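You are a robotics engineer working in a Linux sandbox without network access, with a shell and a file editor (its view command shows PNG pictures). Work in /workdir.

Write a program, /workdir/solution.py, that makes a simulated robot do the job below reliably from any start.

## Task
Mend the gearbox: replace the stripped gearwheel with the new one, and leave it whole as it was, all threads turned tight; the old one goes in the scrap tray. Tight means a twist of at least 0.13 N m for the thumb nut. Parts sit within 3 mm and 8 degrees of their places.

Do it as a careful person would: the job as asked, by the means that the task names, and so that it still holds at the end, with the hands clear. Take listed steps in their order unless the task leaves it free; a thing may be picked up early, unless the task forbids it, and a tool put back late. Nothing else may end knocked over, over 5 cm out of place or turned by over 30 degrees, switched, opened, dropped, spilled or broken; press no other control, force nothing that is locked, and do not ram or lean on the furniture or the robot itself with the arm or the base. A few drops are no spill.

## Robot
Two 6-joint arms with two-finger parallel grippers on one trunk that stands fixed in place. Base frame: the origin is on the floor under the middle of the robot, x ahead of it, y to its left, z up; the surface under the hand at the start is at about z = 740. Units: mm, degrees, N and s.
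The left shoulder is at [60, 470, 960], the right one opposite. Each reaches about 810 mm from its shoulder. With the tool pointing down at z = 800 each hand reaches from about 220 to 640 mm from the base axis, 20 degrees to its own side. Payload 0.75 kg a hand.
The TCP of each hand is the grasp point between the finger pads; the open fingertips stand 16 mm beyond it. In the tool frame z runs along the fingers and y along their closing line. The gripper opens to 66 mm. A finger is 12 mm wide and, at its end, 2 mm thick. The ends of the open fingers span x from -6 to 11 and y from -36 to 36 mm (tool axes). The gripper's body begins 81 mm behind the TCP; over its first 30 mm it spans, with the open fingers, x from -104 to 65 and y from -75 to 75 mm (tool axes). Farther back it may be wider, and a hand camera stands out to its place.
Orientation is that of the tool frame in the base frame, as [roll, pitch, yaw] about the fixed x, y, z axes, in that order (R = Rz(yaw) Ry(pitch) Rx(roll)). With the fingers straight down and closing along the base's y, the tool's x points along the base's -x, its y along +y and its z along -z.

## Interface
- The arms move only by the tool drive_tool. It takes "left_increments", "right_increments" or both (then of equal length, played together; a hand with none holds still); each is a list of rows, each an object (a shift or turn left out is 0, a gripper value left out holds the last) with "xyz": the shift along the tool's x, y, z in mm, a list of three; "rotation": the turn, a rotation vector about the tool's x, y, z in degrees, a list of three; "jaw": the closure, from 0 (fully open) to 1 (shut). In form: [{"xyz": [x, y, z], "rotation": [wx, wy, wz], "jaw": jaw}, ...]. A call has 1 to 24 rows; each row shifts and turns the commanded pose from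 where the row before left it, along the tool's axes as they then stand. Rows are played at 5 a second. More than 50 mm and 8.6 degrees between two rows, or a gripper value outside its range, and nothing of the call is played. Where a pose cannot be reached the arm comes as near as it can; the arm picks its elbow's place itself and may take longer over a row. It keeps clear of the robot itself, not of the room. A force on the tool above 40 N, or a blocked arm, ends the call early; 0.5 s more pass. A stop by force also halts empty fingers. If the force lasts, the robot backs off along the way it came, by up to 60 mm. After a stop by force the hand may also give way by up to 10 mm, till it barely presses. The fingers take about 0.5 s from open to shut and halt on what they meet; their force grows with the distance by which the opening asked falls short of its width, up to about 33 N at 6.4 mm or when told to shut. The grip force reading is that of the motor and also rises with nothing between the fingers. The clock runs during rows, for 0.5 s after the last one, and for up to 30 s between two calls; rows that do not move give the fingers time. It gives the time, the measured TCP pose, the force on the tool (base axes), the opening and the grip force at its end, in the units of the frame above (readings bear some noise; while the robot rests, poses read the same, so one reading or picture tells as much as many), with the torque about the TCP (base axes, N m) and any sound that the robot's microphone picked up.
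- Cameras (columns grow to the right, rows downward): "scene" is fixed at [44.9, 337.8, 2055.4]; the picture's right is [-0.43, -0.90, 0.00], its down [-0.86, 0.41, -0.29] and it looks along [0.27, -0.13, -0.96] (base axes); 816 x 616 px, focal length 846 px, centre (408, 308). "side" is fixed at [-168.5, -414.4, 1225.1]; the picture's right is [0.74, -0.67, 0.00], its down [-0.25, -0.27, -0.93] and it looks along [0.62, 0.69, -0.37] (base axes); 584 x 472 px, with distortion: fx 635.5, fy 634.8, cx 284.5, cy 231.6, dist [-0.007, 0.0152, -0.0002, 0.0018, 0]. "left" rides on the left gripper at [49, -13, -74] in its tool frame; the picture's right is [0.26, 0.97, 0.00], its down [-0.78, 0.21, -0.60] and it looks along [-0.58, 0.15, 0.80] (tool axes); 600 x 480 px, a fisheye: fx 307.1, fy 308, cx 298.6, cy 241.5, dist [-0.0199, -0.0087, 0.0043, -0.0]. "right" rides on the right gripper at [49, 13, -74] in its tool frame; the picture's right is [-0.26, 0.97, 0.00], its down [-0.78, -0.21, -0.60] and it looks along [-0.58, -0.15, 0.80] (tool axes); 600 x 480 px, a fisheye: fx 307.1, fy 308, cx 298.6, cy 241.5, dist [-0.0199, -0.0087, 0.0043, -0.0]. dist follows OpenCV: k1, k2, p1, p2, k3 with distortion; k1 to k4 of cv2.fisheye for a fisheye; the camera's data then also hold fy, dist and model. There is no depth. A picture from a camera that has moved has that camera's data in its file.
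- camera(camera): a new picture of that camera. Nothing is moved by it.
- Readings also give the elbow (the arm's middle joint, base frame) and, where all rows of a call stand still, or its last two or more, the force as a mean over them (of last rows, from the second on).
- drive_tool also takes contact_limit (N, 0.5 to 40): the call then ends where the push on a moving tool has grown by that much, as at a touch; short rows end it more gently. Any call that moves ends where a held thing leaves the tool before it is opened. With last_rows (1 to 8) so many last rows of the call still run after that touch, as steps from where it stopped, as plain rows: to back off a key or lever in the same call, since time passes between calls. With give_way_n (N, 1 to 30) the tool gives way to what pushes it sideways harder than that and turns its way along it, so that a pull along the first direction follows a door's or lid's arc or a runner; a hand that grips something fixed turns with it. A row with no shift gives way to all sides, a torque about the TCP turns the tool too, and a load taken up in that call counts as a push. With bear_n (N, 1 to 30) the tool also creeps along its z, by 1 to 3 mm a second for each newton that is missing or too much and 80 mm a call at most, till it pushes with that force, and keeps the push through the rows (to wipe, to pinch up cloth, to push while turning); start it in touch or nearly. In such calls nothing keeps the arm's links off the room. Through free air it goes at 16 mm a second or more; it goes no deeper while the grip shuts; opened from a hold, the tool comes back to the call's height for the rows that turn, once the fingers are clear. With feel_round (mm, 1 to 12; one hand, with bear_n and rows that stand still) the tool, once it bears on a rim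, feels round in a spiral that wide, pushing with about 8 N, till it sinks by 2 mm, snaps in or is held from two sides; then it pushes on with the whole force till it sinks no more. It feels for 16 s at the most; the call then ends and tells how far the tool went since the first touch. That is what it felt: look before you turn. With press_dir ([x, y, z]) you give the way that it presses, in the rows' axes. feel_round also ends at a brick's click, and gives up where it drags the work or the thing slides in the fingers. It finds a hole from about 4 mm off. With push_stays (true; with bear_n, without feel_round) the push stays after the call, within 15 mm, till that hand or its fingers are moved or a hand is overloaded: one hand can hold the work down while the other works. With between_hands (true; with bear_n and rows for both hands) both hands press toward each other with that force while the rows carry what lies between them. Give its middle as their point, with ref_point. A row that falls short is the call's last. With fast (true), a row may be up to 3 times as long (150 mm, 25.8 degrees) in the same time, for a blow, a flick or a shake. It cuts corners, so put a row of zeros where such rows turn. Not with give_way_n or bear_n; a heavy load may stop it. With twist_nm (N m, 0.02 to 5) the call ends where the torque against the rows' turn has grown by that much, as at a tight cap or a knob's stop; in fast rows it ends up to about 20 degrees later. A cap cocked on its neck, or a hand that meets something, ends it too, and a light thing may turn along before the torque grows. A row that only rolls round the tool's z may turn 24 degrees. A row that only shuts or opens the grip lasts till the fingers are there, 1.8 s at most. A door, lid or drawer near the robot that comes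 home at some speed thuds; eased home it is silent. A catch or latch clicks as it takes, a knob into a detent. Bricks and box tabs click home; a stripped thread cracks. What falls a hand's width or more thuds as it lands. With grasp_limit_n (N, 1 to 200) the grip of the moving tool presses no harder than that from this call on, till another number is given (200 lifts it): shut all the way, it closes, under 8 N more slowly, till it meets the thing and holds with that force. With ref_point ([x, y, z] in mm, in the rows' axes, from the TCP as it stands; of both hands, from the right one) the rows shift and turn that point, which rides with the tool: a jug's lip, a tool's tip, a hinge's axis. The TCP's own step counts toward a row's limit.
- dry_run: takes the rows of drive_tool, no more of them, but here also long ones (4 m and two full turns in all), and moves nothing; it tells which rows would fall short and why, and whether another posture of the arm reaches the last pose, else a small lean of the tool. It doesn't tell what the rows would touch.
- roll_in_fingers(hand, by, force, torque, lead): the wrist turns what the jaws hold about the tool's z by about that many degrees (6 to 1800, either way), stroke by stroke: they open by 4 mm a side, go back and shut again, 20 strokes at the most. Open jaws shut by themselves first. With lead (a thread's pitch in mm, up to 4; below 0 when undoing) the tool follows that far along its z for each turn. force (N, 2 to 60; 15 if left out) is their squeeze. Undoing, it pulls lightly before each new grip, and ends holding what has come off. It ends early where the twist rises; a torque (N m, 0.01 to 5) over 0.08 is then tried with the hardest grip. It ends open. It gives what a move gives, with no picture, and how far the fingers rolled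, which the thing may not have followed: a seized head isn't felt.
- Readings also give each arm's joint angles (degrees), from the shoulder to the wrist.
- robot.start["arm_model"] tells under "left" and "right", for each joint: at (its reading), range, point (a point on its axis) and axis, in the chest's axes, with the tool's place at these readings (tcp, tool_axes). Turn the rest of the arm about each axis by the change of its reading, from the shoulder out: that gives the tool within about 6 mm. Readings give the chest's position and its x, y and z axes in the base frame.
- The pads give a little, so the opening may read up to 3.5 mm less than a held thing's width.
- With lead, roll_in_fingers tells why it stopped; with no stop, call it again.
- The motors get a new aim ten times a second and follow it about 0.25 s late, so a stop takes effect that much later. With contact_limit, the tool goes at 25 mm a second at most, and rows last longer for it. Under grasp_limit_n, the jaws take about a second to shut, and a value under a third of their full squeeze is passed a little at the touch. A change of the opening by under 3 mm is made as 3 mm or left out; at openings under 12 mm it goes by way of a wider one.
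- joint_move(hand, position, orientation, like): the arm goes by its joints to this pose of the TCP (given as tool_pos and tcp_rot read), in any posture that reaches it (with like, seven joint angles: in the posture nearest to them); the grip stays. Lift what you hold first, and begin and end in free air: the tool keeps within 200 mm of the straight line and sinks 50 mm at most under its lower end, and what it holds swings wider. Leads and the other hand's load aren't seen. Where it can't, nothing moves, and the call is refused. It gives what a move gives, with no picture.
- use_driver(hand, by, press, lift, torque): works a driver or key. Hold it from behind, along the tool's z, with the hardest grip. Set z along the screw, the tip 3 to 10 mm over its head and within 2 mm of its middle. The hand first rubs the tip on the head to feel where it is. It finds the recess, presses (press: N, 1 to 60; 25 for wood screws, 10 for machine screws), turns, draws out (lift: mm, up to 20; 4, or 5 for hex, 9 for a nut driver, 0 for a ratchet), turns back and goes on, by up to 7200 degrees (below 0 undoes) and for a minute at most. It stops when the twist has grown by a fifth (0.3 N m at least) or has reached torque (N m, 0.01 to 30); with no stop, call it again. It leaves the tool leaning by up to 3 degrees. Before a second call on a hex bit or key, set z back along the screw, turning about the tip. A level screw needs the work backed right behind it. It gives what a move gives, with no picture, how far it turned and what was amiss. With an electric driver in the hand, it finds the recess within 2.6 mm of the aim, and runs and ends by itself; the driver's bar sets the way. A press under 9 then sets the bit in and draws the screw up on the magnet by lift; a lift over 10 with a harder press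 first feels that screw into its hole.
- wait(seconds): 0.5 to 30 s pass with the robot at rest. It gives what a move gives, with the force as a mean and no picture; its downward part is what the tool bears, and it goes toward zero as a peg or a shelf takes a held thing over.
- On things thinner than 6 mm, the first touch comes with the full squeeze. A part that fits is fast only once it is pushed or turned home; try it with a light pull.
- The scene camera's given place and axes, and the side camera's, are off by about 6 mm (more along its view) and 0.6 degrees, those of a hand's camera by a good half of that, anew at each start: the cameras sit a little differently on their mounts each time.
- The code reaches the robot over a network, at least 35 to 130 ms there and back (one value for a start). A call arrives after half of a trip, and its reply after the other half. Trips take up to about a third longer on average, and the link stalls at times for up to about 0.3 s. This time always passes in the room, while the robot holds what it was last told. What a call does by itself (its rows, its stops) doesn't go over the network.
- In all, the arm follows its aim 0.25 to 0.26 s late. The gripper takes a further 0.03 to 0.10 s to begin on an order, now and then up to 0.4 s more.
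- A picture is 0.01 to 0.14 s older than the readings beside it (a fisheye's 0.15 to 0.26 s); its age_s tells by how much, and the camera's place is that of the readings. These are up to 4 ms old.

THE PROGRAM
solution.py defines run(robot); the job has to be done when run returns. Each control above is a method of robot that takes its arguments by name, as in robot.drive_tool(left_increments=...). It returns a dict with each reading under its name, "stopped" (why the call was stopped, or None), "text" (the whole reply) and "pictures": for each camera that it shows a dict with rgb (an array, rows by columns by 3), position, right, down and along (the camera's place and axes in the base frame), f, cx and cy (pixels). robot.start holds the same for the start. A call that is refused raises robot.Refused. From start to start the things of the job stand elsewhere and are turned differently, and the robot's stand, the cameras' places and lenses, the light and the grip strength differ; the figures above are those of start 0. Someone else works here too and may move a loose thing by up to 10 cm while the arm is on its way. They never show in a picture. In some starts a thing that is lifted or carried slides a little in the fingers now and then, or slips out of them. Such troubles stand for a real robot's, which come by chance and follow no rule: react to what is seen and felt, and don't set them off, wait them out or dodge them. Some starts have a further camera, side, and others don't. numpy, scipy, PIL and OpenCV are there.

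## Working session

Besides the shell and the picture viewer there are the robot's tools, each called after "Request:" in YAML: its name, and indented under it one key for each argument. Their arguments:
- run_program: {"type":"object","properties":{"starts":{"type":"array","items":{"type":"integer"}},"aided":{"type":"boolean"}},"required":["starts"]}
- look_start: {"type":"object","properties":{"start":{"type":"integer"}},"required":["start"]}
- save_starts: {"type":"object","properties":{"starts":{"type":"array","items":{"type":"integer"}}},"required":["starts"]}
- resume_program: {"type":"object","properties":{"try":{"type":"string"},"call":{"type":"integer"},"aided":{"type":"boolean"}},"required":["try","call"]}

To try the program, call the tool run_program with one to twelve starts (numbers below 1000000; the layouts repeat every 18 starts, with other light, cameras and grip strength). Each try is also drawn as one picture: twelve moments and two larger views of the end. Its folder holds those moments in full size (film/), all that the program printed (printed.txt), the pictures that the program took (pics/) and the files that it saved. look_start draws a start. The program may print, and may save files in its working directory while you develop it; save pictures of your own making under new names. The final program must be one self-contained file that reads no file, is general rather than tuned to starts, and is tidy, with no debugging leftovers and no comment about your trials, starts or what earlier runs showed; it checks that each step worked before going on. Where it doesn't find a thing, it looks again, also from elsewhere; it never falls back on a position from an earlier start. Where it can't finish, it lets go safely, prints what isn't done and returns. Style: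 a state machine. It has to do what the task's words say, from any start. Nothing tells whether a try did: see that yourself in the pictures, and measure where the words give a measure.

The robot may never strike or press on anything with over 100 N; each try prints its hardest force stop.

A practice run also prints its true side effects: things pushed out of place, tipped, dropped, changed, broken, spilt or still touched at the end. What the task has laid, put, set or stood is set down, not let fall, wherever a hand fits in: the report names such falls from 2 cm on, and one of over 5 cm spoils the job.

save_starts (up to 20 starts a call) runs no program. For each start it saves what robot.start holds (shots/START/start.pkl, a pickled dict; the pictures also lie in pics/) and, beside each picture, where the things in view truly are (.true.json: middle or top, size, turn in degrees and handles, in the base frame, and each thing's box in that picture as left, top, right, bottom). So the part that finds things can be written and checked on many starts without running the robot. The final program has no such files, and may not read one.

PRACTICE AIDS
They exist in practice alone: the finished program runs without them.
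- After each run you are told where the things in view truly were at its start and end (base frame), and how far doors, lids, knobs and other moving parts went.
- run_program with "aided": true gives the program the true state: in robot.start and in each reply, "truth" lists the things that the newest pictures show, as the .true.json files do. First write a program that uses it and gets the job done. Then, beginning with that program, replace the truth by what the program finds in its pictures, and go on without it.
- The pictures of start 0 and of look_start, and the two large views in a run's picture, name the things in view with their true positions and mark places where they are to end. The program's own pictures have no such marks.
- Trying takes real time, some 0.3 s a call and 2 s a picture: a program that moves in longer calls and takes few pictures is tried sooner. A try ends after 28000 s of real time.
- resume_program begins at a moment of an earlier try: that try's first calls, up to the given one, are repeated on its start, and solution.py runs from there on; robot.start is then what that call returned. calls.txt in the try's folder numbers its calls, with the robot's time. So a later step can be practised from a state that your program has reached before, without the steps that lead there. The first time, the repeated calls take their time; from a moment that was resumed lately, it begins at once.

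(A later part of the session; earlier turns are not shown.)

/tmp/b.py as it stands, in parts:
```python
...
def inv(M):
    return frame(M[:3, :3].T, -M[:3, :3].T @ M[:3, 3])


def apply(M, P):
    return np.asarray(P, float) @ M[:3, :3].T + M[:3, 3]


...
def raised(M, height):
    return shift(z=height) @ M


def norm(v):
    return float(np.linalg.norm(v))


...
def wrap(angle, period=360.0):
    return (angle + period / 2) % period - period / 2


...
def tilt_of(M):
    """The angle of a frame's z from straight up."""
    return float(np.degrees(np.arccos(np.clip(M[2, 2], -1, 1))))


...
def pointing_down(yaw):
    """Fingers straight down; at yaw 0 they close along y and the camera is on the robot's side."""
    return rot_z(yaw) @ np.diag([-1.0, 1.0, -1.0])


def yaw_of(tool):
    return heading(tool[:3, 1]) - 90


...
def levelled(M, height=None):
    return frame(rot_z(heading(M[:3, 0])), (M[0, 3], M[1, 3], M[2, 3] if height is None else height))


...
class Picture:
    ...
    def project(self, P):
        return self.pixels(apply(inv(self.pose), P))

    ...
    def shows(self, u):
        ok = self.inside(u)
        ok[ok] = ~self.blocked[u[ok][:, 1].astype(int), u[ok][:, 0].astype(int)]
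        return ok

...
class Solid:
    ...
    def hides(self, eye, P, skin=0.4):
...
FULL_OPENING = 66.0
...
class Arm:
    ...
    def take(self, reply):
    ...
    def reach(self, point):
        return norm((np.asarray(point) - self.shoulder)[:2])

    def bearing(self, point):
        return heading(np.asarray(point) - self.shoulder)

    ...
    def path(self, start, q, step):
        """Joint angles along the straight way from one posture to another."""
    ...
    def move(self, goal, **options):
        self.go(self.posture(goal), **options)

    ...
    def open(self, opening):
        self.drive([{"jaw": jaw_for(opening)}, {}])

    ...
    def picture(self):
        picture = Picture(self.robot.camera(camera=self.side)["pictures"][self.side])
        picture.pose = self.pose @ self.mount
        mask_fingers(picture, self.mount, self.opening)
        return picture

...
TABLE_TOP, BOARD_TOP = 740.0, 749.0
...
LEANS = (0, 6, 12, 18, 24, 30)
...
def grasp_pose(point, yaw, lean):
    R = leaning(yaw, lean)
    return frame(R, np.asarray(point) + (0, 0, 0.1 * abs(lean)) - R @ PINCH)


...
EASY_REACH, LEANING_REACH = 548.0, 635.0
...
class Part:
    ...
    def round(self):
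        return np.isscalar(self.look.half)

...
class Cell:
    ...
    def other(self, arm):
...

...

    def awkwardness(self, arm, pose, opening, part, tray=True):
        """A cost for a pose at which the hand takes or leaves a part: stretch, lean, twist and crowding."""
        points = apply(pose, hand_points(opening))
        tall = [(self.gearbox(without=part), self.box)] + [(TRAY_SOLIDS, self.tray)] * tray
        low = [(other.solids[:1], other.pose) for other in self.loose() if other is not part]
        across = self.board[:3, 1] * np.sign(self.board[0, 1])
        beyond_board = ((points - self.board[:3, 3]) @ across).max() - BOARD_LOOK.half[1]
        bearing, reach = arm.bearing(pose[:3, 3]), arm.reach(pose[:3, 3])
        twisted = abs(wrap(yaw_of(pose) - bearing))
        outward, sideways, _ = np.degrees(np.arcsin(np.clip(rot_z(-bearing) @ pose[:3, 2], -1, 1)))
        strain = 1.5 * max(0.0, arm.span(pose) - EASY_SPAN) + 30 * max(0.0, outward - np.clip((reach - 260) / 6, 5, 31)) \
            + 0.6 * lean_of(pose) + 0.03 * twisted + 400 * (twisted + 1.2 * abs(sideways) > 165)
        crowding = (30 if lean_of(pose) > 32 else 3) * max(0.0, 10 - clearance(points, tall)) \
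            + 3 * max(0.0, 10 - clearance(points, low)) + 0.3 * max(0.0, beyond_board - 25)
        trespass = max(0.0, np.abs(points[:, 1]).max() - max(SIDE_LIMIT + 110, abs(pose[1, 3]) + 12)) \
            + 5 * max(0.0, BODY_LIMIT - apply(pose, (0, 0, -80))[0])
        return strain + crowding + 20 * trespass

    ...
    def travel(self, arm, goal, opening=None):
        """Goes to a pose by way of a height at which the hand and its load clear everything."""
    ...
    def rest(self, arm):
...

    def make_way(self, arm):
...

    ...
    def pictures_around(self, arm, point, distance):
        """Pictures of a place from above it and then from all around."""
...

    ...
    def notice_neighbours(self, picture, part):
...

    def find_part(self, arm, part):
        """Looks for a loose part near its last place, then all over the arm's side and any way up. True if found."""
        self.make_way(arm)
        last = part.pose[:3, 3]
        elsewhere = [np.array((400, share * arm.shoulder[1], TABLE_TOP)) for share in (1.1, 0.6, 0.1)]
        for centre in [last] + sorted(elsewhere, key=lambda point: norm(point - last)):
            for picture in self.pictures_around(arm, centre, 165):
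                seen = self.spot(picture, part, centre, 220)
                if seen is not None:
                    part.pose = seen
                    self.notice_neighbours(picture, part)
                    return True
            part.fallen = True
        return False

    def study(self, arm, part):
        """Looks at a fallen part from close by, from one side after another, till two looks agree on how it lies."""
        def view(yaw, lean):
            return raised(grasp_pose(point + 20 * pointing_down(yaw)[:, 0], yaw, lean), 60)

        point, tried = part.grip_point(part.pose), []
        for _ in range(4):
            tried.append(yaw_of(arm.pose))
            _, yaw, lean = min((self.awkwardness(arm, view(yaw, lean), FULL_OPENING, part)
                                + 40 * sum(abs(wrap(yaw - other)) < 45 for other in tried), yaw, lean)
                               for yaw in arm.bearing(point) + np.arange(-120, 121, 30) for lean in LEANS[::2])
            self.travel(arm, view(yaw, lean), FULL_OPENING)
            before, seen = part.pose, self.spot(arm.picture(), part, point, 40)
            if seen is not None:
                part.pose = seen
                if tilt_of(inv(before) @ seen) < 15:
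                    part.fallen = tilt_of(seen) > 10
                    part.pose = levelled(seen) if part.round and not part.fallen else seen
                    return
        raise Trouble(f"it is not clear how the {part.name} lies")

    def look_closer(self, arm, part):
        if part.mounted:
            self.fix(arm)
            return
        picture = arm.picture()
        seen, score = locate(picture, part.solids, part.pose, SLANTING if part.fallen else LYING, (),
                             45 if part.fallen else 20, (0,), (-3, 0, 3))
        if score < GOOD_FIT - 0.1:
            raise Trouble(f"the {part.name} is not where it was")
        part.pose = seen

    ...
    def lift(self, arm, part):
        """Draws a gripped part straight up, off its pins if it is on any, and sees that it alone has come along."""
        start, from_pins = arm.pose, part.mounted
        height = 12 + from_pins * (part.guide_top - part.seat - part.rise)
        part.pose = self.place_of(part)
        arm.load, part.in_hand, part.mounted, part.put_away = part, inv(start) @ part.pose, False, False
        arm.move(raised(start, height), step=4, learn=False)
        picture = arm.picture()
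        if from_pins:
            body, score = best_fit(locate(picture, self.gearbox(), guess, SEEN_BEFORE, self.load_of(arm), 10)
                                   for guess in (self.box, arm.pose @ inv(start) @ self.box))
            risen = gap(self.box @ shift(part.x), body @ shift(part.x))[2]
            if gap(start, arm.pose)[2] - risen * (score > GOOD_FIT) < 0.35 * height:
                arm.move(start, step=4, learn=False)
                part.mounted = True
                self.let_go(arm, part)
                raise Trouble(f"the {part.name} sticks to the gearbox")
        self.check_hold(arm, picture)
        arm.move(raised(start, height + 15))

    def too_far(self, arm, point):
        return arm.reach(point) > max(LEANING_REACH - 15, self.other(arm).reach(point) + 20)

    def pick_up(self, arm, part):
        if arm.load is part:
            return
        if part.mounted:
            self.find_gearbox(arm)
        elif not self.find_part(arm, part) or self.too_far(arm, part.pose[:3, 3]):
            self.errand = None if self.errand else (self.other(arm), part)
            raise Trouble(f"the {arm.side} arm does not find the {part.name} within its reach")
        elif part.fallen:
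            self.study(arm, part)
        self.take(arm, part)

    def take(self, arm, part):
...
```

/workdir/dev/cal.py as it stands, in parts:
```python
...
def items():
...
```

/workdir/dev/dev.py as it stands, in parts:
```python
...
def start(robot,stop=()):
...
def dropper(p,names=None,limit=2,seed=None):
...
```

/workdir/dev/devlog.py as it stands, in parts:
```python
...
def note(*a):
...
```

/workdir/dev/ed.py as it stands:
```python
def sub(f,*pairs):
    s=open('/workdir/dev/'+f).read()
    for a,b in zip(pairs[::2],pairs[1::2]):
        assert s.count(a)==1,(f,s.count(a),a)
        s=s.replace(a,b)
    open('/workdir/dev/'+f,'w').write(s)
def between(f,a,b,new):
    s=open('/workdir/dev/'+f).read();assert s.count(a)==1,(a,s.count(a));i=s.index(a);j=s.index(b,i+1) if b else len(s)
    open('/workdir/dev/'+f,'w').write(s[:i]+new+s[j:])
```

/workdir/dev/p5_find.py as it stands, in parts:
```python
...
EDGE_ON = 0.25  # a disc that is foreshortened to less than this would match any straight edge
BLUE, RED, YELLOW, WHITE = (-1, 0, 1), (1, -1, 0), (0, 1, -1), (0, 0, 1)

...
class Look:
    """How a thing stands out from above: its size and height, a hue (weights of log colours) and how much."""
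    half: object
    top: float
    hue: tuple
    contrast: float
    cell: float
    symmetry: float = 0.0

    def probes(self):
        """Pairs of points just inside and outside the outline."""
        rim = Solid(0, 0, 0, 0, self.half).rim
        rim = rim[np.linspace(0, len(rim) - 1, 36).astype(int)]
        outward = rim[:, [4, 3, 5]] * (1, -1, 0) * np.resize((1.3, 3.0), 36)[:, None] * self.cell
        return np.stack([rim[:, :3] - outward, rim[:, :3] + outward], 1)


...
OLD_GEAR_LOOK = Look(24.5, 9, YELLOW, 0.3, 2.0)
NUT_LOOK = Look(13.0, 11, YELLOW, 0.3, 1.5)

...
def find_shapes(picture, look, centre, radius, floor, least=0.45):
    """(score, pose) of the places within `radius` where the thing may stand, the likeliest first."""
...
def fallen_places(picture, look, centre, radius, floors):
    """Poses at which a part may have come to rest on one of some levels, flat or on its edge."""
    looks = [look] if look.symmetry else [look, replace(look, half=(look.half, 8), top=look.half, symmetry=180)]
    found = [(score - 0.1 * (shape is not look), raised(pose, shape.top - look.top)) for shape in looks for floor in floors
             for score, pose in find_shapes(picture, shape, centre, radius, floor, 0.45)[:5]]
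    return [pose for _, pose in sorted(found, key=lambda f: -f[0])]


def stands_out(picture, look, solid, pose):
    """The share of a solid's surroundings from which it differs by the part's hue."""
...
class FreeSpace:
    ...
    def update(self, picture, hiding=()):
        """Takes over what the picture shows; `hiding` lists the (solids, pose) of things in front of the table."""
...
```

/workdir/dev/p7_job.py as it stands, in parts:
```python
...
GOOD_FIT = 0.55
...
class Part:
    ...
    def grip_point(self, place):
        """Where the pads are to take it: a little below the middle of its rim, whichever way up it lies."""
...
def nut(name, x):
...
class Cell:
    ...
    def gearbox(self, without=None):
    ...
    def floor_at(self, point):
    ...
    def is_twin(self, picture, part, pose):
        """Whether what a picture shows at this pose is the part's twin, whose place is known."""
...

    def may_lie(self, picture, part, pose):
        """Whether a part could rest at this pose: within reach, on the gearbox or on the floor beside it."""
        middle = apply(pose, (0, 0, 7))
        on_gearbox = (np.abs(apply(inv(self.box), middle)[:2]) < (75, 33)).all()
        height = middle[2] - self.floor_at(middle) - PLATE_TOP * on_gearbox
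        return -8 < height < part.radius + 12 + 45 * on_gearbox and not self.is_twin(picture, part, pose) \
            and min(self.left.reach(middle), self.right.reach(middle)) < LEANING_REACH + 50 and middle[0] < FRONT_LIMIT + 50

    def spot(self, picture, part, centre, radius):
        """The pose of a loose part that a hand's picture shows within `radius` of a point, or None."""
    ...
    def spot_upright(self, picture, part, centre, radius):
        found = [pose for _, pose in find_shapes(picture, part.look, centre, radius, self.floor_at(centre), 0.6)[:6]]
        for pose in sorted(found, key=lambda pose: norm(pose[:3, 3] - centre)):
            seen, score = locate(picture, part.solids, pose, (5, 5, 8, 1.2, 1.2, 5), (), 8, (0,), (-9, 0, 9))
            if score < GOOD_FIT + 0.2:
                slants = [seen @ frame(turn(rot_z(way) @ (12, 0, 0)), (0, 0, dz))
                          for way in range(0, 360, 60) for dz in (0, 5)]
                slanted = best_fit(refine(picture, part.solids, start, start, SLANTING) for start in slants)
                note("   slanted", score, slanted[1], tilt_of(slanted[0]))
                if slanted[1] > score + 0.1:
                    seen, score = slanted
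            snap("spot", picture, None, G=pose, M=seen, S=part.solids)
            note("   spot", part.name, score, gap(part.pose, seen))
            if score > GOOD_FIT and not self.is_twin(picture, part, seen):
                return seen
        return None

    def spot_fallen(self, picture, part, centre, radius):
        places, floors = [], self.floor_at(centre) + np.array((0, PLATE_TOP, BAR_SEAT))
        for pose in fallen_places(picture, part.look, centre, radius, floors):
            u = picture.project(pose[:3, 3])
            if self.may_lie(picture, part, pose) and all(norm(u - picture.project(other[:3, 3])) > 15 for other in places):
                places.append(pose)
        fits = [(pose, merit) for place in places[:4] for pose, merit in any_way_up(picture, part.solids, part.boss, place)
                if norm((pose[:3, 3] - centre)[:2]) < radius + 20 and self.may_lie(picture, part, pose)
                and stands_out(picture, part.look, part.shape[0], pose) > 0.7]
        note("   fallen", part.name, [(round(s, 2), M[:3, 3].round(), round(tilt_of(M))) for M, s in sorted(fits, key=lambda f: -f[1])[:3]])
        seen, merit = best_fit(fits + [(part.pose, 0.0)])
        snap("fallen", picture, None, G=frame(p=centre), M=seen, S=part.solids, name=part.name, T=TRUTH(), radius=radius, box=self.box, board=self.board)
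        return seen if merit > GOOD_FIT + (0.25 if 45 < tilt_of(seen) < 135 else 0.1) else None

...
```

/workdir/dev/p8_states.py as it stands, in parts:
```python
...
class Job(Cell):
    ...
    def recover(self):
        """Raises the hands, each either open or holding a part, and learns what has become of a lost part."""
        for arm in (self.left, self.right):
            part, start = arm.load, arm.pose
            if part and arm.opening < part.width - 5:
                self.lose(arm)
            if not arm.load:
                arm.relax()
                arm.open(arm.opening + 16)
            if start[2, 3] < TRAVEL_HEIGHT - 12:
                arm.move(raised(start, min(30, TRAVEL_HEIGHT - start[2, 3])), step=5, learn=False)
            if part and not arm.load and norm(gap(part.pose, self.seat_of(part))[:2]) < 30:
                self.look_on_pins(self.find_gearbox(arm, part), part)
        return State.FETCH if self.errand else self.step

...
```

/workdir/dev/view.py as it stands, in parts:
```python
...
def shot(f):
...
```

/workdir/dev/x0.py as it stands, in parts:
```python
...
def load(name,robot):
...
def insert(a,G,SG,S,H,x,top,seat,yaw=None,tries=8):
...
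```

```bash
cd /workdir; tail -42 runs/049_start0/log.txt | cut -c1-220; echo ------; grep -n -A70 "DROP left" runs/049_start10/log.txt | cut -c1-200 | tail -5;  tail -48 runs/049_start10/log.txt | cut -c1-200; ls runs/049_start0/shots | tail -30 | tr '\n' ' '; cat dev/view.py dev/pick.py
```

```text
      fix [-0.26  0.06 -0.15] box [ 0.15  0.44 -0.1 ] tool [-61.25   0.03 106.93]
   height left thumb nut -0.07 0.70
   undone 0.92 -0.07
   score 0.78
      fix [0.11 0.1  0.14] box [-0.34 -0.52 -0.27] tool [-61.52   0.06 107.99]
   height left thumb nut 0.69 0.78
   undone 1.61 -0.06
   score 0.77
      fix [ 0.16  0.04 -0.01] box [0.34 0.5  0.32] tool [-61.35  -0.33 108.95]
   height left thumb nut 1.60 0.71
   undone 2.51 0.00
   score 0.79
      fix [ 0.04 -0.12  0.07] box [-0.39 -0.15  0.08] tool [-60.88  -0.06 110.08]
   height left thumb nut 2.57 0.73
   undone 3.49 -0.02
   score 0.79
      fix [ 0.1   0.11 -0.05] box [ 0.22  0.31 -0.07] tool [-61.17   0.63 111.6 ]
   height left thumb nut 3.55 0.75
   undone 4.47 -0.02
   score 0.79
      fix [-0.07 -0.05  0.04] box [-0.05  0.04 -0.05] tool [-60.57   0.19 112.02]
   height left thumb nut 4.45 0.74
   undone 5.37 -0.08
   score 0.79
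      fix [-0.1  -0.05  0.02] box [-0.09 -0.52  0.08] tool [-61.67   0.21 113.3 ]
   height left thumb nut 5.46 0.76
   undone 6.00 -0.06
   LIFTED left thumb nut 21.05 0.81 -0.35
   held 0.85 chg [ 0.39 -0.22  0.34  0.23  1.   -0.  ] at [-0.11  0.01 21.13] 25.50
   held 0.83 chg [-0.35  0.12  0.22 -0.3  -1.14  0.  ] at [-0.46  0.14 21.35] 25.50
   set down left thumb nut -47.30 0 1.24 [-0.2  -0.08  0.02  0.26  0.17  0.03]
   find box 0.79
      fix [0.14 0.05 0.1 ] box [ 2.96 -7.67  0.74] tool [ 18.11 -36.62 183.14]
   slanted 0.51 0.55 18.28
   spot left thumb nut 0.51 [  64.83  128.7    -6.75   -0.51   -0.16 -131.37]
   slanted 0.39 0.45 12.79
   spot left thumb nut 0.39 [ 118.12  110.25    2.63    0.18    0.29 -131.37]
   slanted 0.53 0.57 6.14
   spot left thumb nut 0.53 [  44.95  169.17   12.86    0.32   -0.37 -131.37]
   slanted 0.63 0.68 6.66
   spot left thumb nut 0.63 [  34.45  212.48  -11.41   -1.05    0.07 -131.36]
TROUBLE before drop the right arm does not find the left thumb nut within its reach
------
249-== REMOVE_BAR call 449 clock 900.60
250-   fallen left thumb nut [(0.9, array([220., -22., 748.]), 173), (0.9, array([221., -21., 751.]), 172), (0.87, array([227.,  -6., 769.]), 142)]
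251-   fallen left thumb nut [(0.89, array([222., -20., 754.]), 175), (0.87, array([222., -20., 754.]), 173), (0.87, array([222., -20., 754.]), 172)]
252-   grasp cost 377.56
253-   closer 0.64 [ 0.73 -0.44  0.17 -0.04 -2.89 -0.02]
== REMOVE_BAR call 404 clock 804.40
   fallen left thumb nut [(1.03, array([230.,  -7., 766.]), 141), (1.02, array([230.,  -7., 765.]), 142), (0.99, array([229.,  -7., 765.]), 145)]
   fallen left thumb nut [(0.94, array([221., -20., 752.]), 177), (0.94, array([222., -20., 753.]), 176), (0.94, array([221., -21., 752.]), 177)]
   fallen left thumb nut [(1.07, array([221., -21., 752.]), 177), (1.07, array([221., -21., 752.]), 178), (1.06, array([221., -21., 752.]), 177)]
   grasp cost 247.78
   closer 0.72 [ 1.24  0.2   0.38 -0.63 -2.03  0.05]
   closer 0.75 [ 0.14  0.19 -0.52  0.29 -0.66  0.02]
   grasp left thumb nut -26.84 -40 [-8.28 23.04 18.45 -0.93 -1.38  0.64]
TROUBLE the fingers have missed the left thumb nut
== RECOVER call 426 clock 854.90
  TRUE [('gearbox bed', [376.0, 93.0, 799.0], -88.0, 0), ('gearwheel', [501.0, 422.0, 748.0], 132.0, 0), ('bearing bar', [376.0, 93.0, 831.0], -88.0, 0), ('thumb nut', [220.0, -20.0, 747.0], 99.0, 180
== REMOVE_BAR call 432 clock 861.80
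   fallen left thumb nut [(0.71, array([348., 122., 843.]), 160), (0.68, array([369., 127., 822.]), 119), (0.66, array([364., 133., 827.]), 167)]
   fallen left thumb nut [(0.61, array([380., 146., 824.]), 88), (0.58, array([357.,  87., 818.]), 87), (0.57, array([384., 135., 804.]), 94)]
   fallen left thumb nut []
   fallen left thumb nut [(0.28, array([341., 131., 766.]), 98)]
   fallen left thumb nut [(0.52, array([371.,  88., 830.]), 96), (0.52, array([358.,  82., 829.]), 93), (0.52, array([350., 112., 859.]), 89)]
TROUBLE it is not clear how the left thumb nut lies
== RECOVER call 444 clock 894.70
  TRUE [('gearbox bed', [376.0, 93.0, 799.0], -88.0, 0), ('gearwheel', [501.0, 422.0, 748.0], 132.0, 0), ('bearing bar', [376.0, 93.0, 831.0], -88.0, 0), ('thumb nut', [220.0, -20.0, 747.0], 99.0, 180
== REMOVE_BAR call 449 clock 900.60
   fallen left thumb nut [(0.9, array([220., -22., 748.]), 173), (0.9, array([221., -21., 751.]), 172), (0.87, array([227.,  -6., 769.]), 142)]
   fallen left thumb nut [(0.89, array([222., -20., 754.]), 175), (0.87, array([222., -20., 754.]), 173), (0.87, array([222., -20., 754.]), 172)]
   grasp cost 377.56
   closer 0.64 [ 0.73 -0.44  0.17 -0.04 -2.89 -0.02]
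   closer 0.77 [-2.18 -0.42 -0.98 -0.05 -2.63 -0.02]
   grasp left thumb nut -176.69 24 [-3.44  8.76  9.71  0.85  0.1   0.56]
   held 0.35 chg [-0.1   0.22 -1.44 -0.34 -1.41  0.16] at [ 3.82 11.37  8.97] 25.40
parking left thumb nut [388.  400.1 740. ] 80.79
parking left thumb nut [400.  400.1 740. ] 67.73
parking left thumb nut [400.  400.1 740. ] 67.73
   held 0.28 chg [-1.91 -0.48  4.08 -0.07  1.87  0.01] at [ 2.   10.67 14.5 ] 25.40
   set down left thumb nut -71.63 180 376.29 [-9.24 24.35 17.66  1.38  4.35  1.87]
TROUBLE the left thumb nut has not come down to the surface
== RECOVER call 480 clock 970.20
  TRUE [('gearbox bed', [376.0, 93.0, 799.0], -88.0, 0), ('gearwheel', [501.0, 422.0, 748.0], 132.0, 0), ('bearing bar', [376.0, 93.0, 831.0], -88.0, 0), ('thumb nut', [375.0, 423.0, 764.0], -159.0, 1
== REMOVE_BAR call 484 clock 974.50
parking left thumb nut [324.  400.1 740. ] 35.00
parking left thumb nut [464.  360.1 740. ] 30.94
parking left thumb nut [464.  360.1 740. ] 30.94
parking left thumb nut [464.  360.1 740. ] 30.94
   held 0.27 chg [-3.23 -2.91  5.79  0.22 -0.46 -0.09] at [ 0.69  8.24 16.21] 25.40
   set down left thumb nut -15.23 180 374.56 [-9.63 22.69 14.33  2.58  3.71  1.18]
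TROUBLE the left thumb nut has not come down to the surface
== GIVE_UP call 496 clock 999.40
parking left thumb nut [328.  424.1 740. ] 34.15
   held 0.25 chg [-1.22 -0.75  2.21  0.78  2.2  -0.37] at [ 2.69 10.4  12.63] 25.40
   set down left thumb nut 80.26 180 17.22 [-13.39  18.44  17.3    3.06   4.74   0.97]
034_findbox.pkl 035_fallen.pkl 036_fallen.pkl 037_closer.pkl 038_closer.pkl 039_held.pkl 040_held.pkl 041_findbox.pkl 042_spot.pkl 043_closer.pkl 044_closer.pkl 045_held.pkl 046_parking.pkl 047_held.pkl 048_findbox.pkl 049_fix.pkl 050_fix.pkl 051_fix.pkl 052_fix.pkl 053_fix.pkl 054_fix.pkl 055_fix.pkl 056_fix.pkl 057_held.pkl 058_held.pkl 059_findbox.pkl 060_spot.pkl 061_spot.pkl 062_spot.pkl 063_spot.pkl from p8_states import *
import glob,sys,pickle
def shot(f):
    d=pickle.load(open(f,'rb'))
    p=Picture(dict(rgb=cv2.imdecode(d['png'],1),f=d['focal'][0],fy=d['focal'][1],cx=d['centre'][0],cy=d['centre'][1],model='fisheye' if d['fisheye'] else '',dist=d['dist'],right=d['pose'][:3,0],down=d['pose'][:3,1],along=d['pose'][:3,2],position=d['pose'][:3,3]))
    if 'mount' in d: mask_fingers(p,d['mount'],d['opening'])
    return p,d
def zoom(p,bodies=(),box=None,w=480,label=''):
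    box=box or (0,0,p.width,p.height);k=w/(box[2]-box[0])
    im=cv2.resize(p.rgb[box[1]:box[3],box[0]:box[2]],None,fx=k,fy=k,interpolation=cv2.INTER_CUBIC)
    for i,(S,M) in enumerate(bodies):
        rows=seen_outline(p,S,M,[b for j,b in enumerate(bodies) if j!=i]);u=outline_pixels(p,rows,M)[0]
        for x in u[p.shows(u)]: cv2.circle(im,tuple(np.round(((x-box[:2]+.5)*k-.5)*8).astype(int)),5,[(0,255,0),(255,0,255),(0,255,255)][i%3],-1,cv2.LINE_AA,3)
    cv2.putText(im,label,(4,16),0,.5,(255,255,255),1);return im
def sheet(ims,n=3,f='/tmp/a.png'):
    h=max(i.shape[0] for i in ims);ims=[np.pad(i,((0,h-i.shape[0]),(0,0),(0,0))) for i in ims];n=min(n,len(ims))
    ims=ims+[ims[0]*0]*(-len(ims)%n)
    cv2.imwrite(f,np.vstack([np.hstack(ims[i:i+n]) for i in range(0,len(ims),n)])[...,::-1])
def files(run): return sorted(glob.glob('/workdir/runs/%s/shots/*.pkl'%(run if '_' in run else run+'*')))
if __name__=='__main__':
    fs=files(sys.argv[1])
    if len(sys.argv)<3:print(' '.join(f.split('/')[-1][:-4] for f in fs))
    else:
        box=eval(sys.argv[3]) if len(sys.argv)>3 else None;ims=[]
        for i in eval(sys.argv[2]):
            f=fs[i-1 if i>0 else i];p,d=shot(f)
            ims.append(zoom(p,[(d['S'],d['M'])]+list(d.get('others',[])) if 'M' in d else (),box,label=f.split('/')[-1][:-4]))
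        sheet(ims)
from view import *
# python pick.py run:idx[:half] ...   crops around the fitted body
ims=[]
for a in sys.argv[1:]:
    r,i,*h=a.split(':');f=files(r)[int(i)-1];p,d=shot(f);h=int(h[0]) if h else 60
    if h:
        u=np.clip(p.project(apply(d['M'],(0,0,7))),(h,h),(600-h,480-h)).astype(int);box=(u[0]-h,u[1]-h,u[0]+h,u[1]+h)
    else: box=(60,0,540,480)
    ims.append(zoom(p,(),box,360,a))
sheet(ims,4)
```

```bash
cd /workdir; python - <<'E'
import glob,re,numpy as np,collections
D=collections.defaultdict(list)
for f in glob.glob('runs/04[1-9]_*/log.txt')+glob.glob('runs/037_*/log.txt'):
    for l in open(f):
        m=re.match(r'\s+spot (.*) ([\d.]+) \[(.*)\]',l)
        if m:
            g=np.array(m[3].split(),float);D[m[1].split()[-1]+('*' if 'stripped' in m[1] else ''),np.hypot(*g[:2])<25].append((float(m[2]),f[5:16],round(np.hypot(*g[:2])),round(g[2])))
for k,v in sorted(D.items()):
    s=np.array([x[0] for x in v]);print(k,len(v),np.percentile(s,[0,2,10,50,90,100]).round(2))
    if not k[1]: print('   ',sorted([x for x in v if x[0]>0.55],reverse=True)[:22])
    else: print('   ',sorted(v)[:6])
E
cd dev; python view.py 049_start0 "[60,61,62,63]"
```

```text
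('bar', np.False_) 3 [0.83 0.83 0.83 0.85 0.89 0.9 ]
    [(0.9, '037_start57', 67, 2), (0.85, '044_start7/', 62, -1), (0.83, '037_start57', 62, -2)]
('bar', np.True_) 52 [0.75 0.78 0.79 0.83 0.87 0.92]
    [(0.75, '037_start66', 1, -2), (0.78, '037_start65', 3, -2), (0.78, '044_start16', 3, 2), (0.79, '045_start68', 1, 0), (0.79, '045_start72', 1, -1), (0.79, '048_start93', 1, -1)]
('gearwheel', np.False_) 15 [0.3  0.34 0.49 0.78 0.82 0.87]
    [(0.87, '041_start12', 84, 2), (0.82, '048_start91', 71, -1), (0.81, '048_start95', 82, 2), (0.8, '048_start95', 84, 2), (0.8, '045_start74', 78, 0), (0.78, '048_start95', 84, 4), (0.78, '048_start95', 84, -2), (0.78, '048_start95', 83, 3), (0.77, '037_start55', 88, 0), (0.75, '045_start71', 67, 1), (0.69, '043_start11', 77, 1)]
('gearwheel', np.True_) 312 [0.69 0.73 0.76 0.81 0.86 0.9 ]
    [(0.69, '049_start10', 15, 2), (0.7, '037_start60', 4, 2), (0.71, '049_start9/', 2, -1), (0.72, '037_start60', 2, 4), (0.73, '037_start60', 19, 2), (0.73, '041_start9/', 3, -1)]
('gearwheel*', np.True_) 47 [0.69 0.69 0.72 0.79 0.84 0.86]
    [(0.69, '044_start10', 3, -2), (0.69, '044_start2/', 0, -1), (0.69, '045_start75', 1, -1), (0.71, '037_start62', 1, -2), (0.72, '037_start55', 1, -2), (0.72, '037_start64', 3, -3)]
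('nut', np.False_) 93 [0.38 0.39 0.42 0.76 0.88 0.92]
    [(0.92, '045_start77', 115, -4), (0.92, '044_start12', 67, -1), (0.91, '037_start61', 70, -2), (0.9, '048_start10', 68, -1), (0.89, '048_start92', 89, -1), (0.89, '044_start10', 64, -1), (0.88, '045_start77', 118, -3), (0.88, '045_start76', 91, 1), (0.88, '044_start13', 109, -4), (0.88, '044_start10', 67, -2), (0.87, '045_start75', 93, -3), (0.87, '045_start75', 91, -4), (0.87, '044_start7/', 70, 0), (0.87, '044_start3/', 107, 2), (0.87, '044_start13', 56, -1), (0.87, '037_start64', 75, 5), (0.86, '048_start96', 119, -1), (0.86, '037_start59', 76, -1), (0.86, '037_start56', 104, -2), (0.85, '037_start62', 50, -1), (0.85, '037_start59', 75, -3), (0.85, '037_start58', 52, -2)]
('nut', np.True_) 338 [0.7  0.73 0.76 0.83 0.9  0.95]
    [(0.7, '049_start10', 15, -1), (0.71, '037_start60', 0, 2), (0.72, '045_start68', 4, 2), (0.73, '037_start65', 3, 0), (0.73, '037_start66', 1, -1), (0.73, '041_start2/', 7, 3)]
```

View /tmp/a.png

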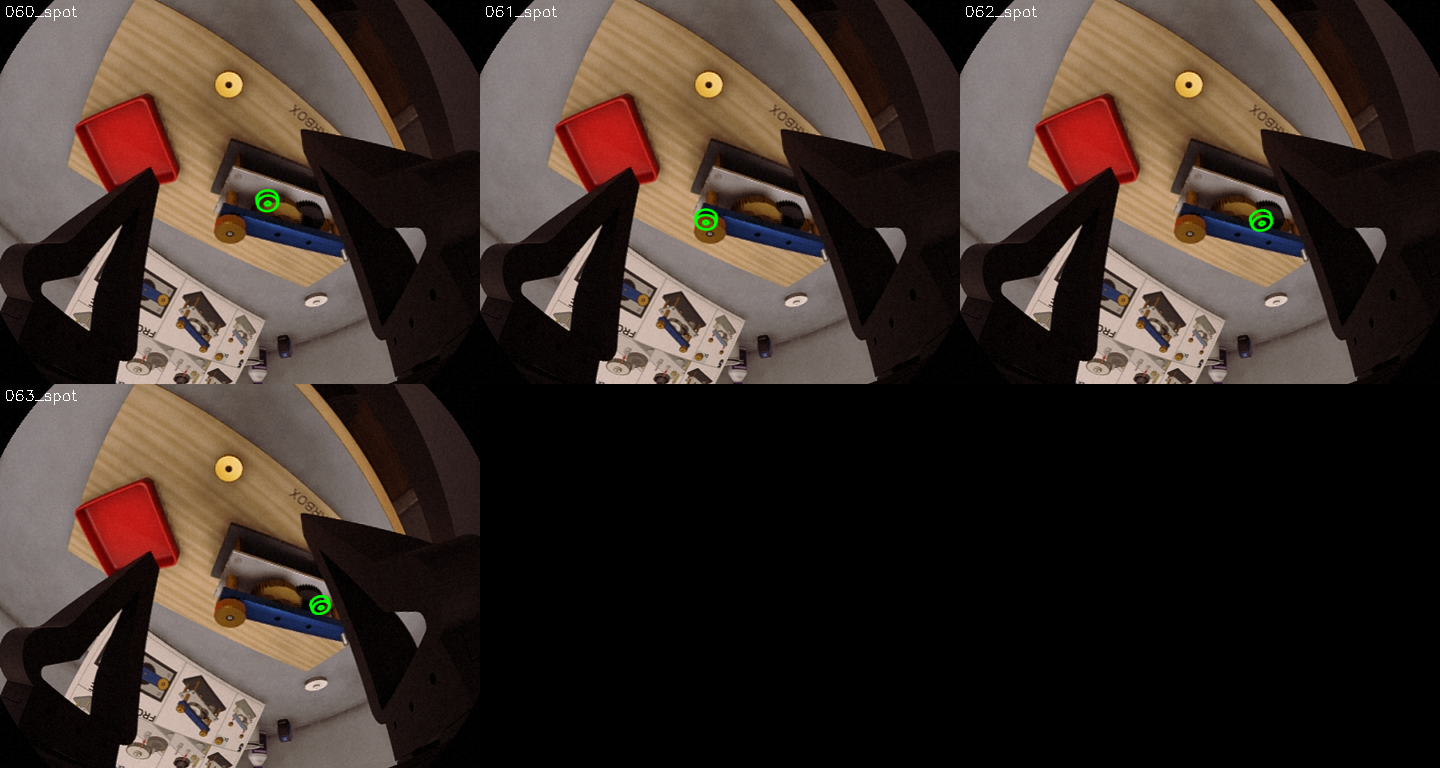

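```bash
cd /workdir/dev; cat t34.py; echo ----; cat t35.py; echo ---; grep -n "def hides" -A22 p2_vision.py; grep -n "self.soft" p2_vision.py; ls /workdir/runs/04[1-9]*/shots/*_fallen.pkl | wc -l
```

```text
from t30 import *
import time,multiprocessing as mp,devlog,os
devlog.STATE.update(on=False,keep=False);cv2.setNumThreads(1)
def one(i):
    f,p,d,t=C[i];t0=time.time();run=os.path.dirname(os.path.dirname(f))
    job=pickle.load(open(sorted(glob.glob(run+'/ck_*_D*.pkl'))[0],'rb'))[0]
    if 'box' in d: job.box=d['box']
    part=job.new_gear if 'gear' in d['name'] else job.nuts[0]
    if not hasattr(part,'shape') or 1:
        new=gear('g',NEW_GEAR_LOOK,False) if 'gear' in d['name'] else nut('n',0);new.pose=d['G'];new.fallen=True;new.mounted=False
    o=job.nuts[1];tw=nut('t',o.x);tw.mounted=o.mounted;tw.pose=o.pose;job.parts=[tw];c=d['G'][:3,3]
    M=job.spot(p,new,c,d['radius']);u=p.project(np.array(t['centre']))
    vis=bool(p.shows(u[None])[0]) and norm((np.array(t['centre'])-c)[:2])<d['radius'] and t['centre'][2]!=843
    if M is None: v='MISS' if vis else 'none'
    else: v='FALSE' if norm(apply(M,(0,0,7))[:2]-t['centre'][:2])>32 else 'TILT' if abs(tilt_of(M)-t['tilt'])>12 else 'ok'
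    return v,f.split('/')[-3],f.split('/')[-1][:3],d['name'][-3:],d['radius'],t['centre'],t['tilt'],M is not None and (apply(M,(0,0,7)).round().tolist(),round(tilt_of(M))),round(job.last_merit,2),round(time.time()-t0,1)
C=cases(*sys.argv[1:])
if __name__=='__main__':
    with mp.Pool(2) as P: R=P.map(one,range(len(C)),1)
    print(Counter(r[0] for r in R),max(r[-1] for r in R))
    for r in R:
        if r[0] not in('ok','none') or 30<r[6]<150 and r[0]=='ok': print(*r)
    print(sorted(r[-2] for r in R if r[0]=='ok'));print(sorted(r[-2] for r in R if r[0]=='none'))
----
from t30 import *
ims=[]
C=[c for c in cases('041*') if 60<c[3]['tilt']<120]
print(len(C))
for f,p,d,t in C:
    P=np.array(t['centre'],float);M=d['M']
    if norm(apply(M,(0,0,7))-P)>35 or d['radius']>40: continue
    h=45 if 'nut' in d['name'] else 80;u=np.clip(p.project(apply(M,(0,0,7))),(h,h),(600-h,480-h)).astype(int)
    ims.append(zoom(p,[(d['S'],M)],(u[0]-h,u[1]-h,u[0]+h,u[1]+h),240,f.split('/')[-3][9:]+'/'+f.split('/')[-1][:3]+' %d'%tilt_of(M)))
print(len(ims));sheet(ims[:15],5)
---
164:    def hides(self, eye, P, skin=0.4):
165-        if self.z1 - self.z0 <= 2 * skin:
166-            return np.zeros(len(P), bool)
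167-        D = P - eye
168-        D = np.where(np.abs(D) < 1e-9, 1e-9, D)
169-        e = eye - self.at
170-        a, b = (self.z0 + skin - e[2]) / D[:, 2], (self.z1 - skin - e[2]) / D[:, 2]
171-        enter, leave = np.minimum(a, b), np.maximum(a, b)
172-        if self.round:
173-            aa, bb = (D[:, :2] ** 2).sum(1), D[:, :2] @ e[:2]
174-            root = bb * bb - aa * (e[:2] @ e[:2] - (self.half - skin) ** 2)
175-            span = np.sqrt(np.maximum(root, 0))
176-            enter = np.maximum(enter, (-bb - span) / aa)
177-            leave = np.where(root > 0, np.minimum(leave, (-bb + span) / aa), -1)
178-        else:
179-            for i in (0, 1):
180-                a, b = (skin - self.half[i] - e[i]) / D[:, i], (self.half[i] - skin - e[i]) / D[:, i]
181-                enter, leave = np.maximum(enter, np.minimum(a, b)), np.minimum(leave, np.maximum(a, b))
182-        return (enter < leave) & (enter < 1) & (leave > 0)
183-
184-
185-def seen_outline(picture, solids, pose, others=()):
186-    """The outline points of a body that neither it nor the other (solids, pose) bodies hide."""
17:        self.soft = cv2.GaussianBlur(np.sqrt(self.rgb.astype(np.float32) / 255), (0, 0), 0.7)
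56:            gx, gy = cv2.Sobel(self.soft, cv2.CV_32F, 1, 0) / 8, cv2.Sobel(self.soft, cv2.CV_32F, 0, 1) / 8
1939
```

```bash
cd /workdir/dev; python - <<'E'
from ed import *
sub('p5_find.py','''BLUE, RED, YELLOW, WHITE = (-1, 0, 1), (1, -1, 0), (0, 1, -1), (0, 0, 1)''',
'''BLUE, RED, YELLOW, WHITE, GLARE = (-1, 0, 1), (1, -1, 0), (0, 1, -1), (0, 0, 1), (0, 1, -0.3)''',
'''    symmetry: float = 0.0

''','''    symmetry: float = 0.0
    glossy: bool = False

    def variants(self):
        """Where a glossy thing mirrors the light, it stands out by its glare instead of its hue."""
        return [self] + [replace(self, hue=GLARE)] * self.glossy

''',
'NUT_LOOK = Look(13.0, 11, YELLOW, 0.3, 1.5)','NUT_LOOK = Look(13.0, 11, YELLOW, 0.3, 1.5, glossy=True)',
'''    looks = [look] if look.symmetry else [look, replace(look, half=(look.half, 8), top=look.half, symmetry=180)]
    found = [(score - 0.1 * (shape is not look), raised(pose, shape.top - look.top)) for shape in looks for floor in floors
''','''    looks = look.variants()
    if not look.symmetry:
        looks.append(replace(look, half=(look.half, 8), top=look.half, symmetry=180))
    found = [(score - 0.1 * (shape is not look), raised(pose, shape.top - look.top)) for shape in looks for floor in floors
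''')
sub('p7_job.py','''                and stands_out(picture, part.look, part.shape[0], pose) > 0.7]''',
'''                and any(stands_out(picture, look, part.shape[0], pose) > 0.7 for look in part.look.variants())]''',
'''        found = [pose for _, pose in find_shapes(picture, part.look, centre, radius, self.floor_at(centre), 0.6)[:6]]
''','''        found = [pose for look in part.look.variants()
                 for _, pose in find_shapes(picture, look, centre, radius, self.floor_at(centre), 0.6)[:6]
                 if not self.is_hidden(picture, part.grip_point(pose))]
''','''            if score > GOOD_FIT and not self.is_twin(picture, part, seen):''','''            if score > GOOD_FIT + 0.08 and not self.is_twin(picture, part, seen):''',
'''    def may_lie(self''','''    def is_hidden(self, picture, point):
        """Whether the gearbox stands between the camera and a point."""
        eye, point = apply(inv(self.box), [picture.pose[:3, 3], point])
        return any(solid.hides(eye, point[None])[0] for solid in self.gearbox())

    def may_lie(self''')
E
cat > t38.py <<'E'
from t30 import *
import time,multiprocessing as mp,devlog,os
devlog.STATE.update(on=False,keep=False);cv2.setNumThreads(1)
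def one(f):
    p,d=shot(f);T=[t for t in d['T'] if t['name']=='thumb nut']
    if 'nut' not in d['name'] or 'box' not in d or not T: return None
    loose=[t for t in T if t['centre'][2]!=843]
    run=os.path.dirname(os.path.dirname(f))
    job=pickle.load(open(sorted(glob.glob(run+'/ck_*_D*.pkl'))[0],'rb'))[0];job.box=d['box'];out=[]
    if len(loose)>1: return None
    t=loose[0] if loose else None
    for glossy in (False,True):
        NUT_LOOK.glossy=glossy
        new=nut('n',0);new.pose=d['G'];new.fallen=True;new.mounted=False
        job.parts=[nut('t',62)];c=d['G'][:3,3];t0=time.time()
        M=job.spot(p,new,c,d['radius'])
        vis=t and bool(p.shows(p.project(np.array(t['centre']))[None])[0]) and norm((np.array(t['centre'])-c)[:2])<d['radius']
        if M is None: v='MISS' if vis else 'none'
        else: v='FALSE' if not t or norm(apply(M,(0,0,7))[:2]-t['centre'][:2])>32 else 'TILT' if abs(tilt_of(M)-t['tilt'])>12 else 'ok'
        out.append(v)
    return tuple(out),f.split('/')[-3],f.split('/')[-1][:3],d['radius'],t and (t['centre'],t['tilt']),M is not None and (apply(M,(0,0,7)).round().tolist(),round(tilt_of(M))),round(time.time()-t0,1)
if __name__=='__main__':
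    F=sorted(glob.glob('/workdir/runs/04[39]_*/shots/*_fallen.pkl'))
    F=[f for f in F if 'nut' in pickle.load(open(f,'rb'))['name']];print(len(F));F=F[::int(sys.argv[1])]
    with mp.Pool(2) as P: R=[r for r in P.map(one,F,1) if r]
    print(Counter(r[0] for r in R),max(r[-1] for r in R))
    for r in R:
        if r[0][0]!=r[0][1]: print(*r)
E
OMP_NUM_THREADS=1 OPENBLAS_NUM_THREADS=1 timeout 560 python t38.py 4
```

```text
569
Counter({('none', 'none'): 87, ('ok', 'ok'): 42, ('FALSE', 'FALSE'): 4, ('MISS', 'MISS'): 3, ('TILT', 'TILT'): 3, ('MISS', 'ok'): 2, ('MISS', 'TILT'): 1, ('none', 'FALSE'): 1}) 5.7
('MISS', 'ok') 043_start11 125 220 ([343.0, 324.0, 747.0], 180) ([352.0, 331.0, 742.0], 173) 3.8
('MISS', 'TILT') 043_start14 122 220 ([368.0, 342.0, 747.0], 180) ([370.0, 339.0, 745.0], 3) 3.2
('MISS', 'ok') 043_start6 149 220 ([329.0, 293.0, 747.0], 180) ([325.0, 293.0, 745.0], 179) 3.4
('none', 'FALSE') 049_start4 110 220 ([148.0, 254.0, 7.0], 0) ([380.0, 80.0, 795.0], 96) 5.6
```

```bash
cd /workdir/dev; python - <<'E'
from ed import *
between('p7_job.py','    def find_part(self','    def look_closer(self','''    def find_part(self, arm, part):
        """Looks for a loose part near its last place, then all over the arm's side and any way up. True if found."""
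        self.make_way(arm)
        last = part.pose
        elsewhere = [np.array((400, share * arm.shoulder[1], TABLE_TOP)) for share in (1.1, 0.6, 0.1)]
        for centre in [last[:3, 3]] + sorted(elsewhere, key=lambda point: norm(point - last[:3, 3])):
            for picture in self.pictures_around(arm, centre, 165):
                seen = self.spot(picture, part, centre, 220)
                if seen is not None:
                    part.pose = seen
                    self.notice_neighbours(picture, part)
                    if not part.fallen or self.too_far(arm, part) or self.study(arm, part):
                        return True
            part.fallen = True
        part.pose = last
        return False

    def study(self, arm, part):
        """Looks at a fallen part from close by, from one side after another. True once two looks agree on how it lies."""
        def view(yaw, lean):
            return raised(grasp_pose(point + 20 * pointing_down(yaw)[:, 0], yaw, lean), 60)

        point, tried = part.grip_point(part.pose), []
        for _ in range(4):
            tried.append(yaw_of(arm.pose))
            _, yaw, lean = min((self.awkwardness(arm, view(yaw, lean), FULL_OPENING, part)
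                                + 40 * sum(abs(wrap(yaw - other)) < 45 for other in tried), yaw, lean)
                               for yaw in arm.bearing(point) + np.arange(-120, 121, 30) for lean in LEANS[::2])
            self.travel(arm, view(yaw, lean), FULL_OPENING)
            before, seen = part.pose, self.spot(arm.picture(), part, point, 40)
            if seen is not None:
                part.pose = seen
                if tilt_of(inv(before) @ seen) < 15:
                    part.fallen = tilt_of(seen) > 10
                    part.pose = levelled(seen) if part.round and not part.fallen else seen
                    return True
        note("   STUDY failed", point)
        return False

''')
sub('p7_job.py','''    def too_far(self, arm, point):
        return arm.reach(point) > max(LEANING_REACH - 15, self.other(arm).reach(point) + 20)

''','',
'''    def awkwardness(self''','''    def too_far(self, arm, part):
        """Whether a loose part lies so far from an arm that the other one had better fetch it."""
        return arm.reach(part.pose[:3, 3]) > max(LEANING_REACH - 15, self.other(arm).reach(part.pose[:3, 3]) + 20)

    def awkwardness(self''',
'''self.too_far(arm, part.pose[:3, 3]):''','''self.too_far(arm, part):''',
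'''        elif part.fallen:
            self.study(arm, part)
        self.take(arm, part)''','''        self.take(arm, part)''',
'''        arm.move(raised(start, height), step=4, learn=False)
        picture = arm.picture()
''','''        part.in_hand[1, 3] -= apply(part.in_hand, (0, 0, part.pinch_height))[1]  # the fingers centre what they shut on
        arm.move(raised(start, height), step=4, learn=False)
        picture = arm.picture()
''')
sub('p8_states.py','''                if not arm.load:
                    arm.open(arm.opening + 16)
                self.rest(arm)
''','''                if not arm.load or arm.pose[2, 3] < BOARD_TOP + 45:
                    arm.open(arm.opening + 16)
                self.rest(arm)
''')
E
python build.py /tmp/b.py
cat > ../solution.py <<'E'
import sys;sys.path.insert(0,'/workdir/dev')
import dev
def run(robot):
    dev.dropper(0.05,limit=2,seed=int(abs(robot.start['left_tool_pos'][0]*10)));dev.start(robot)
E
grep -h "dropper" ../runs/044_start*/solution.py | sort | uniq -c
```

```text
/tmp/b.py 2030 lines
     12     dev.dropper(0.05,None,3);dev.start(robot)
```

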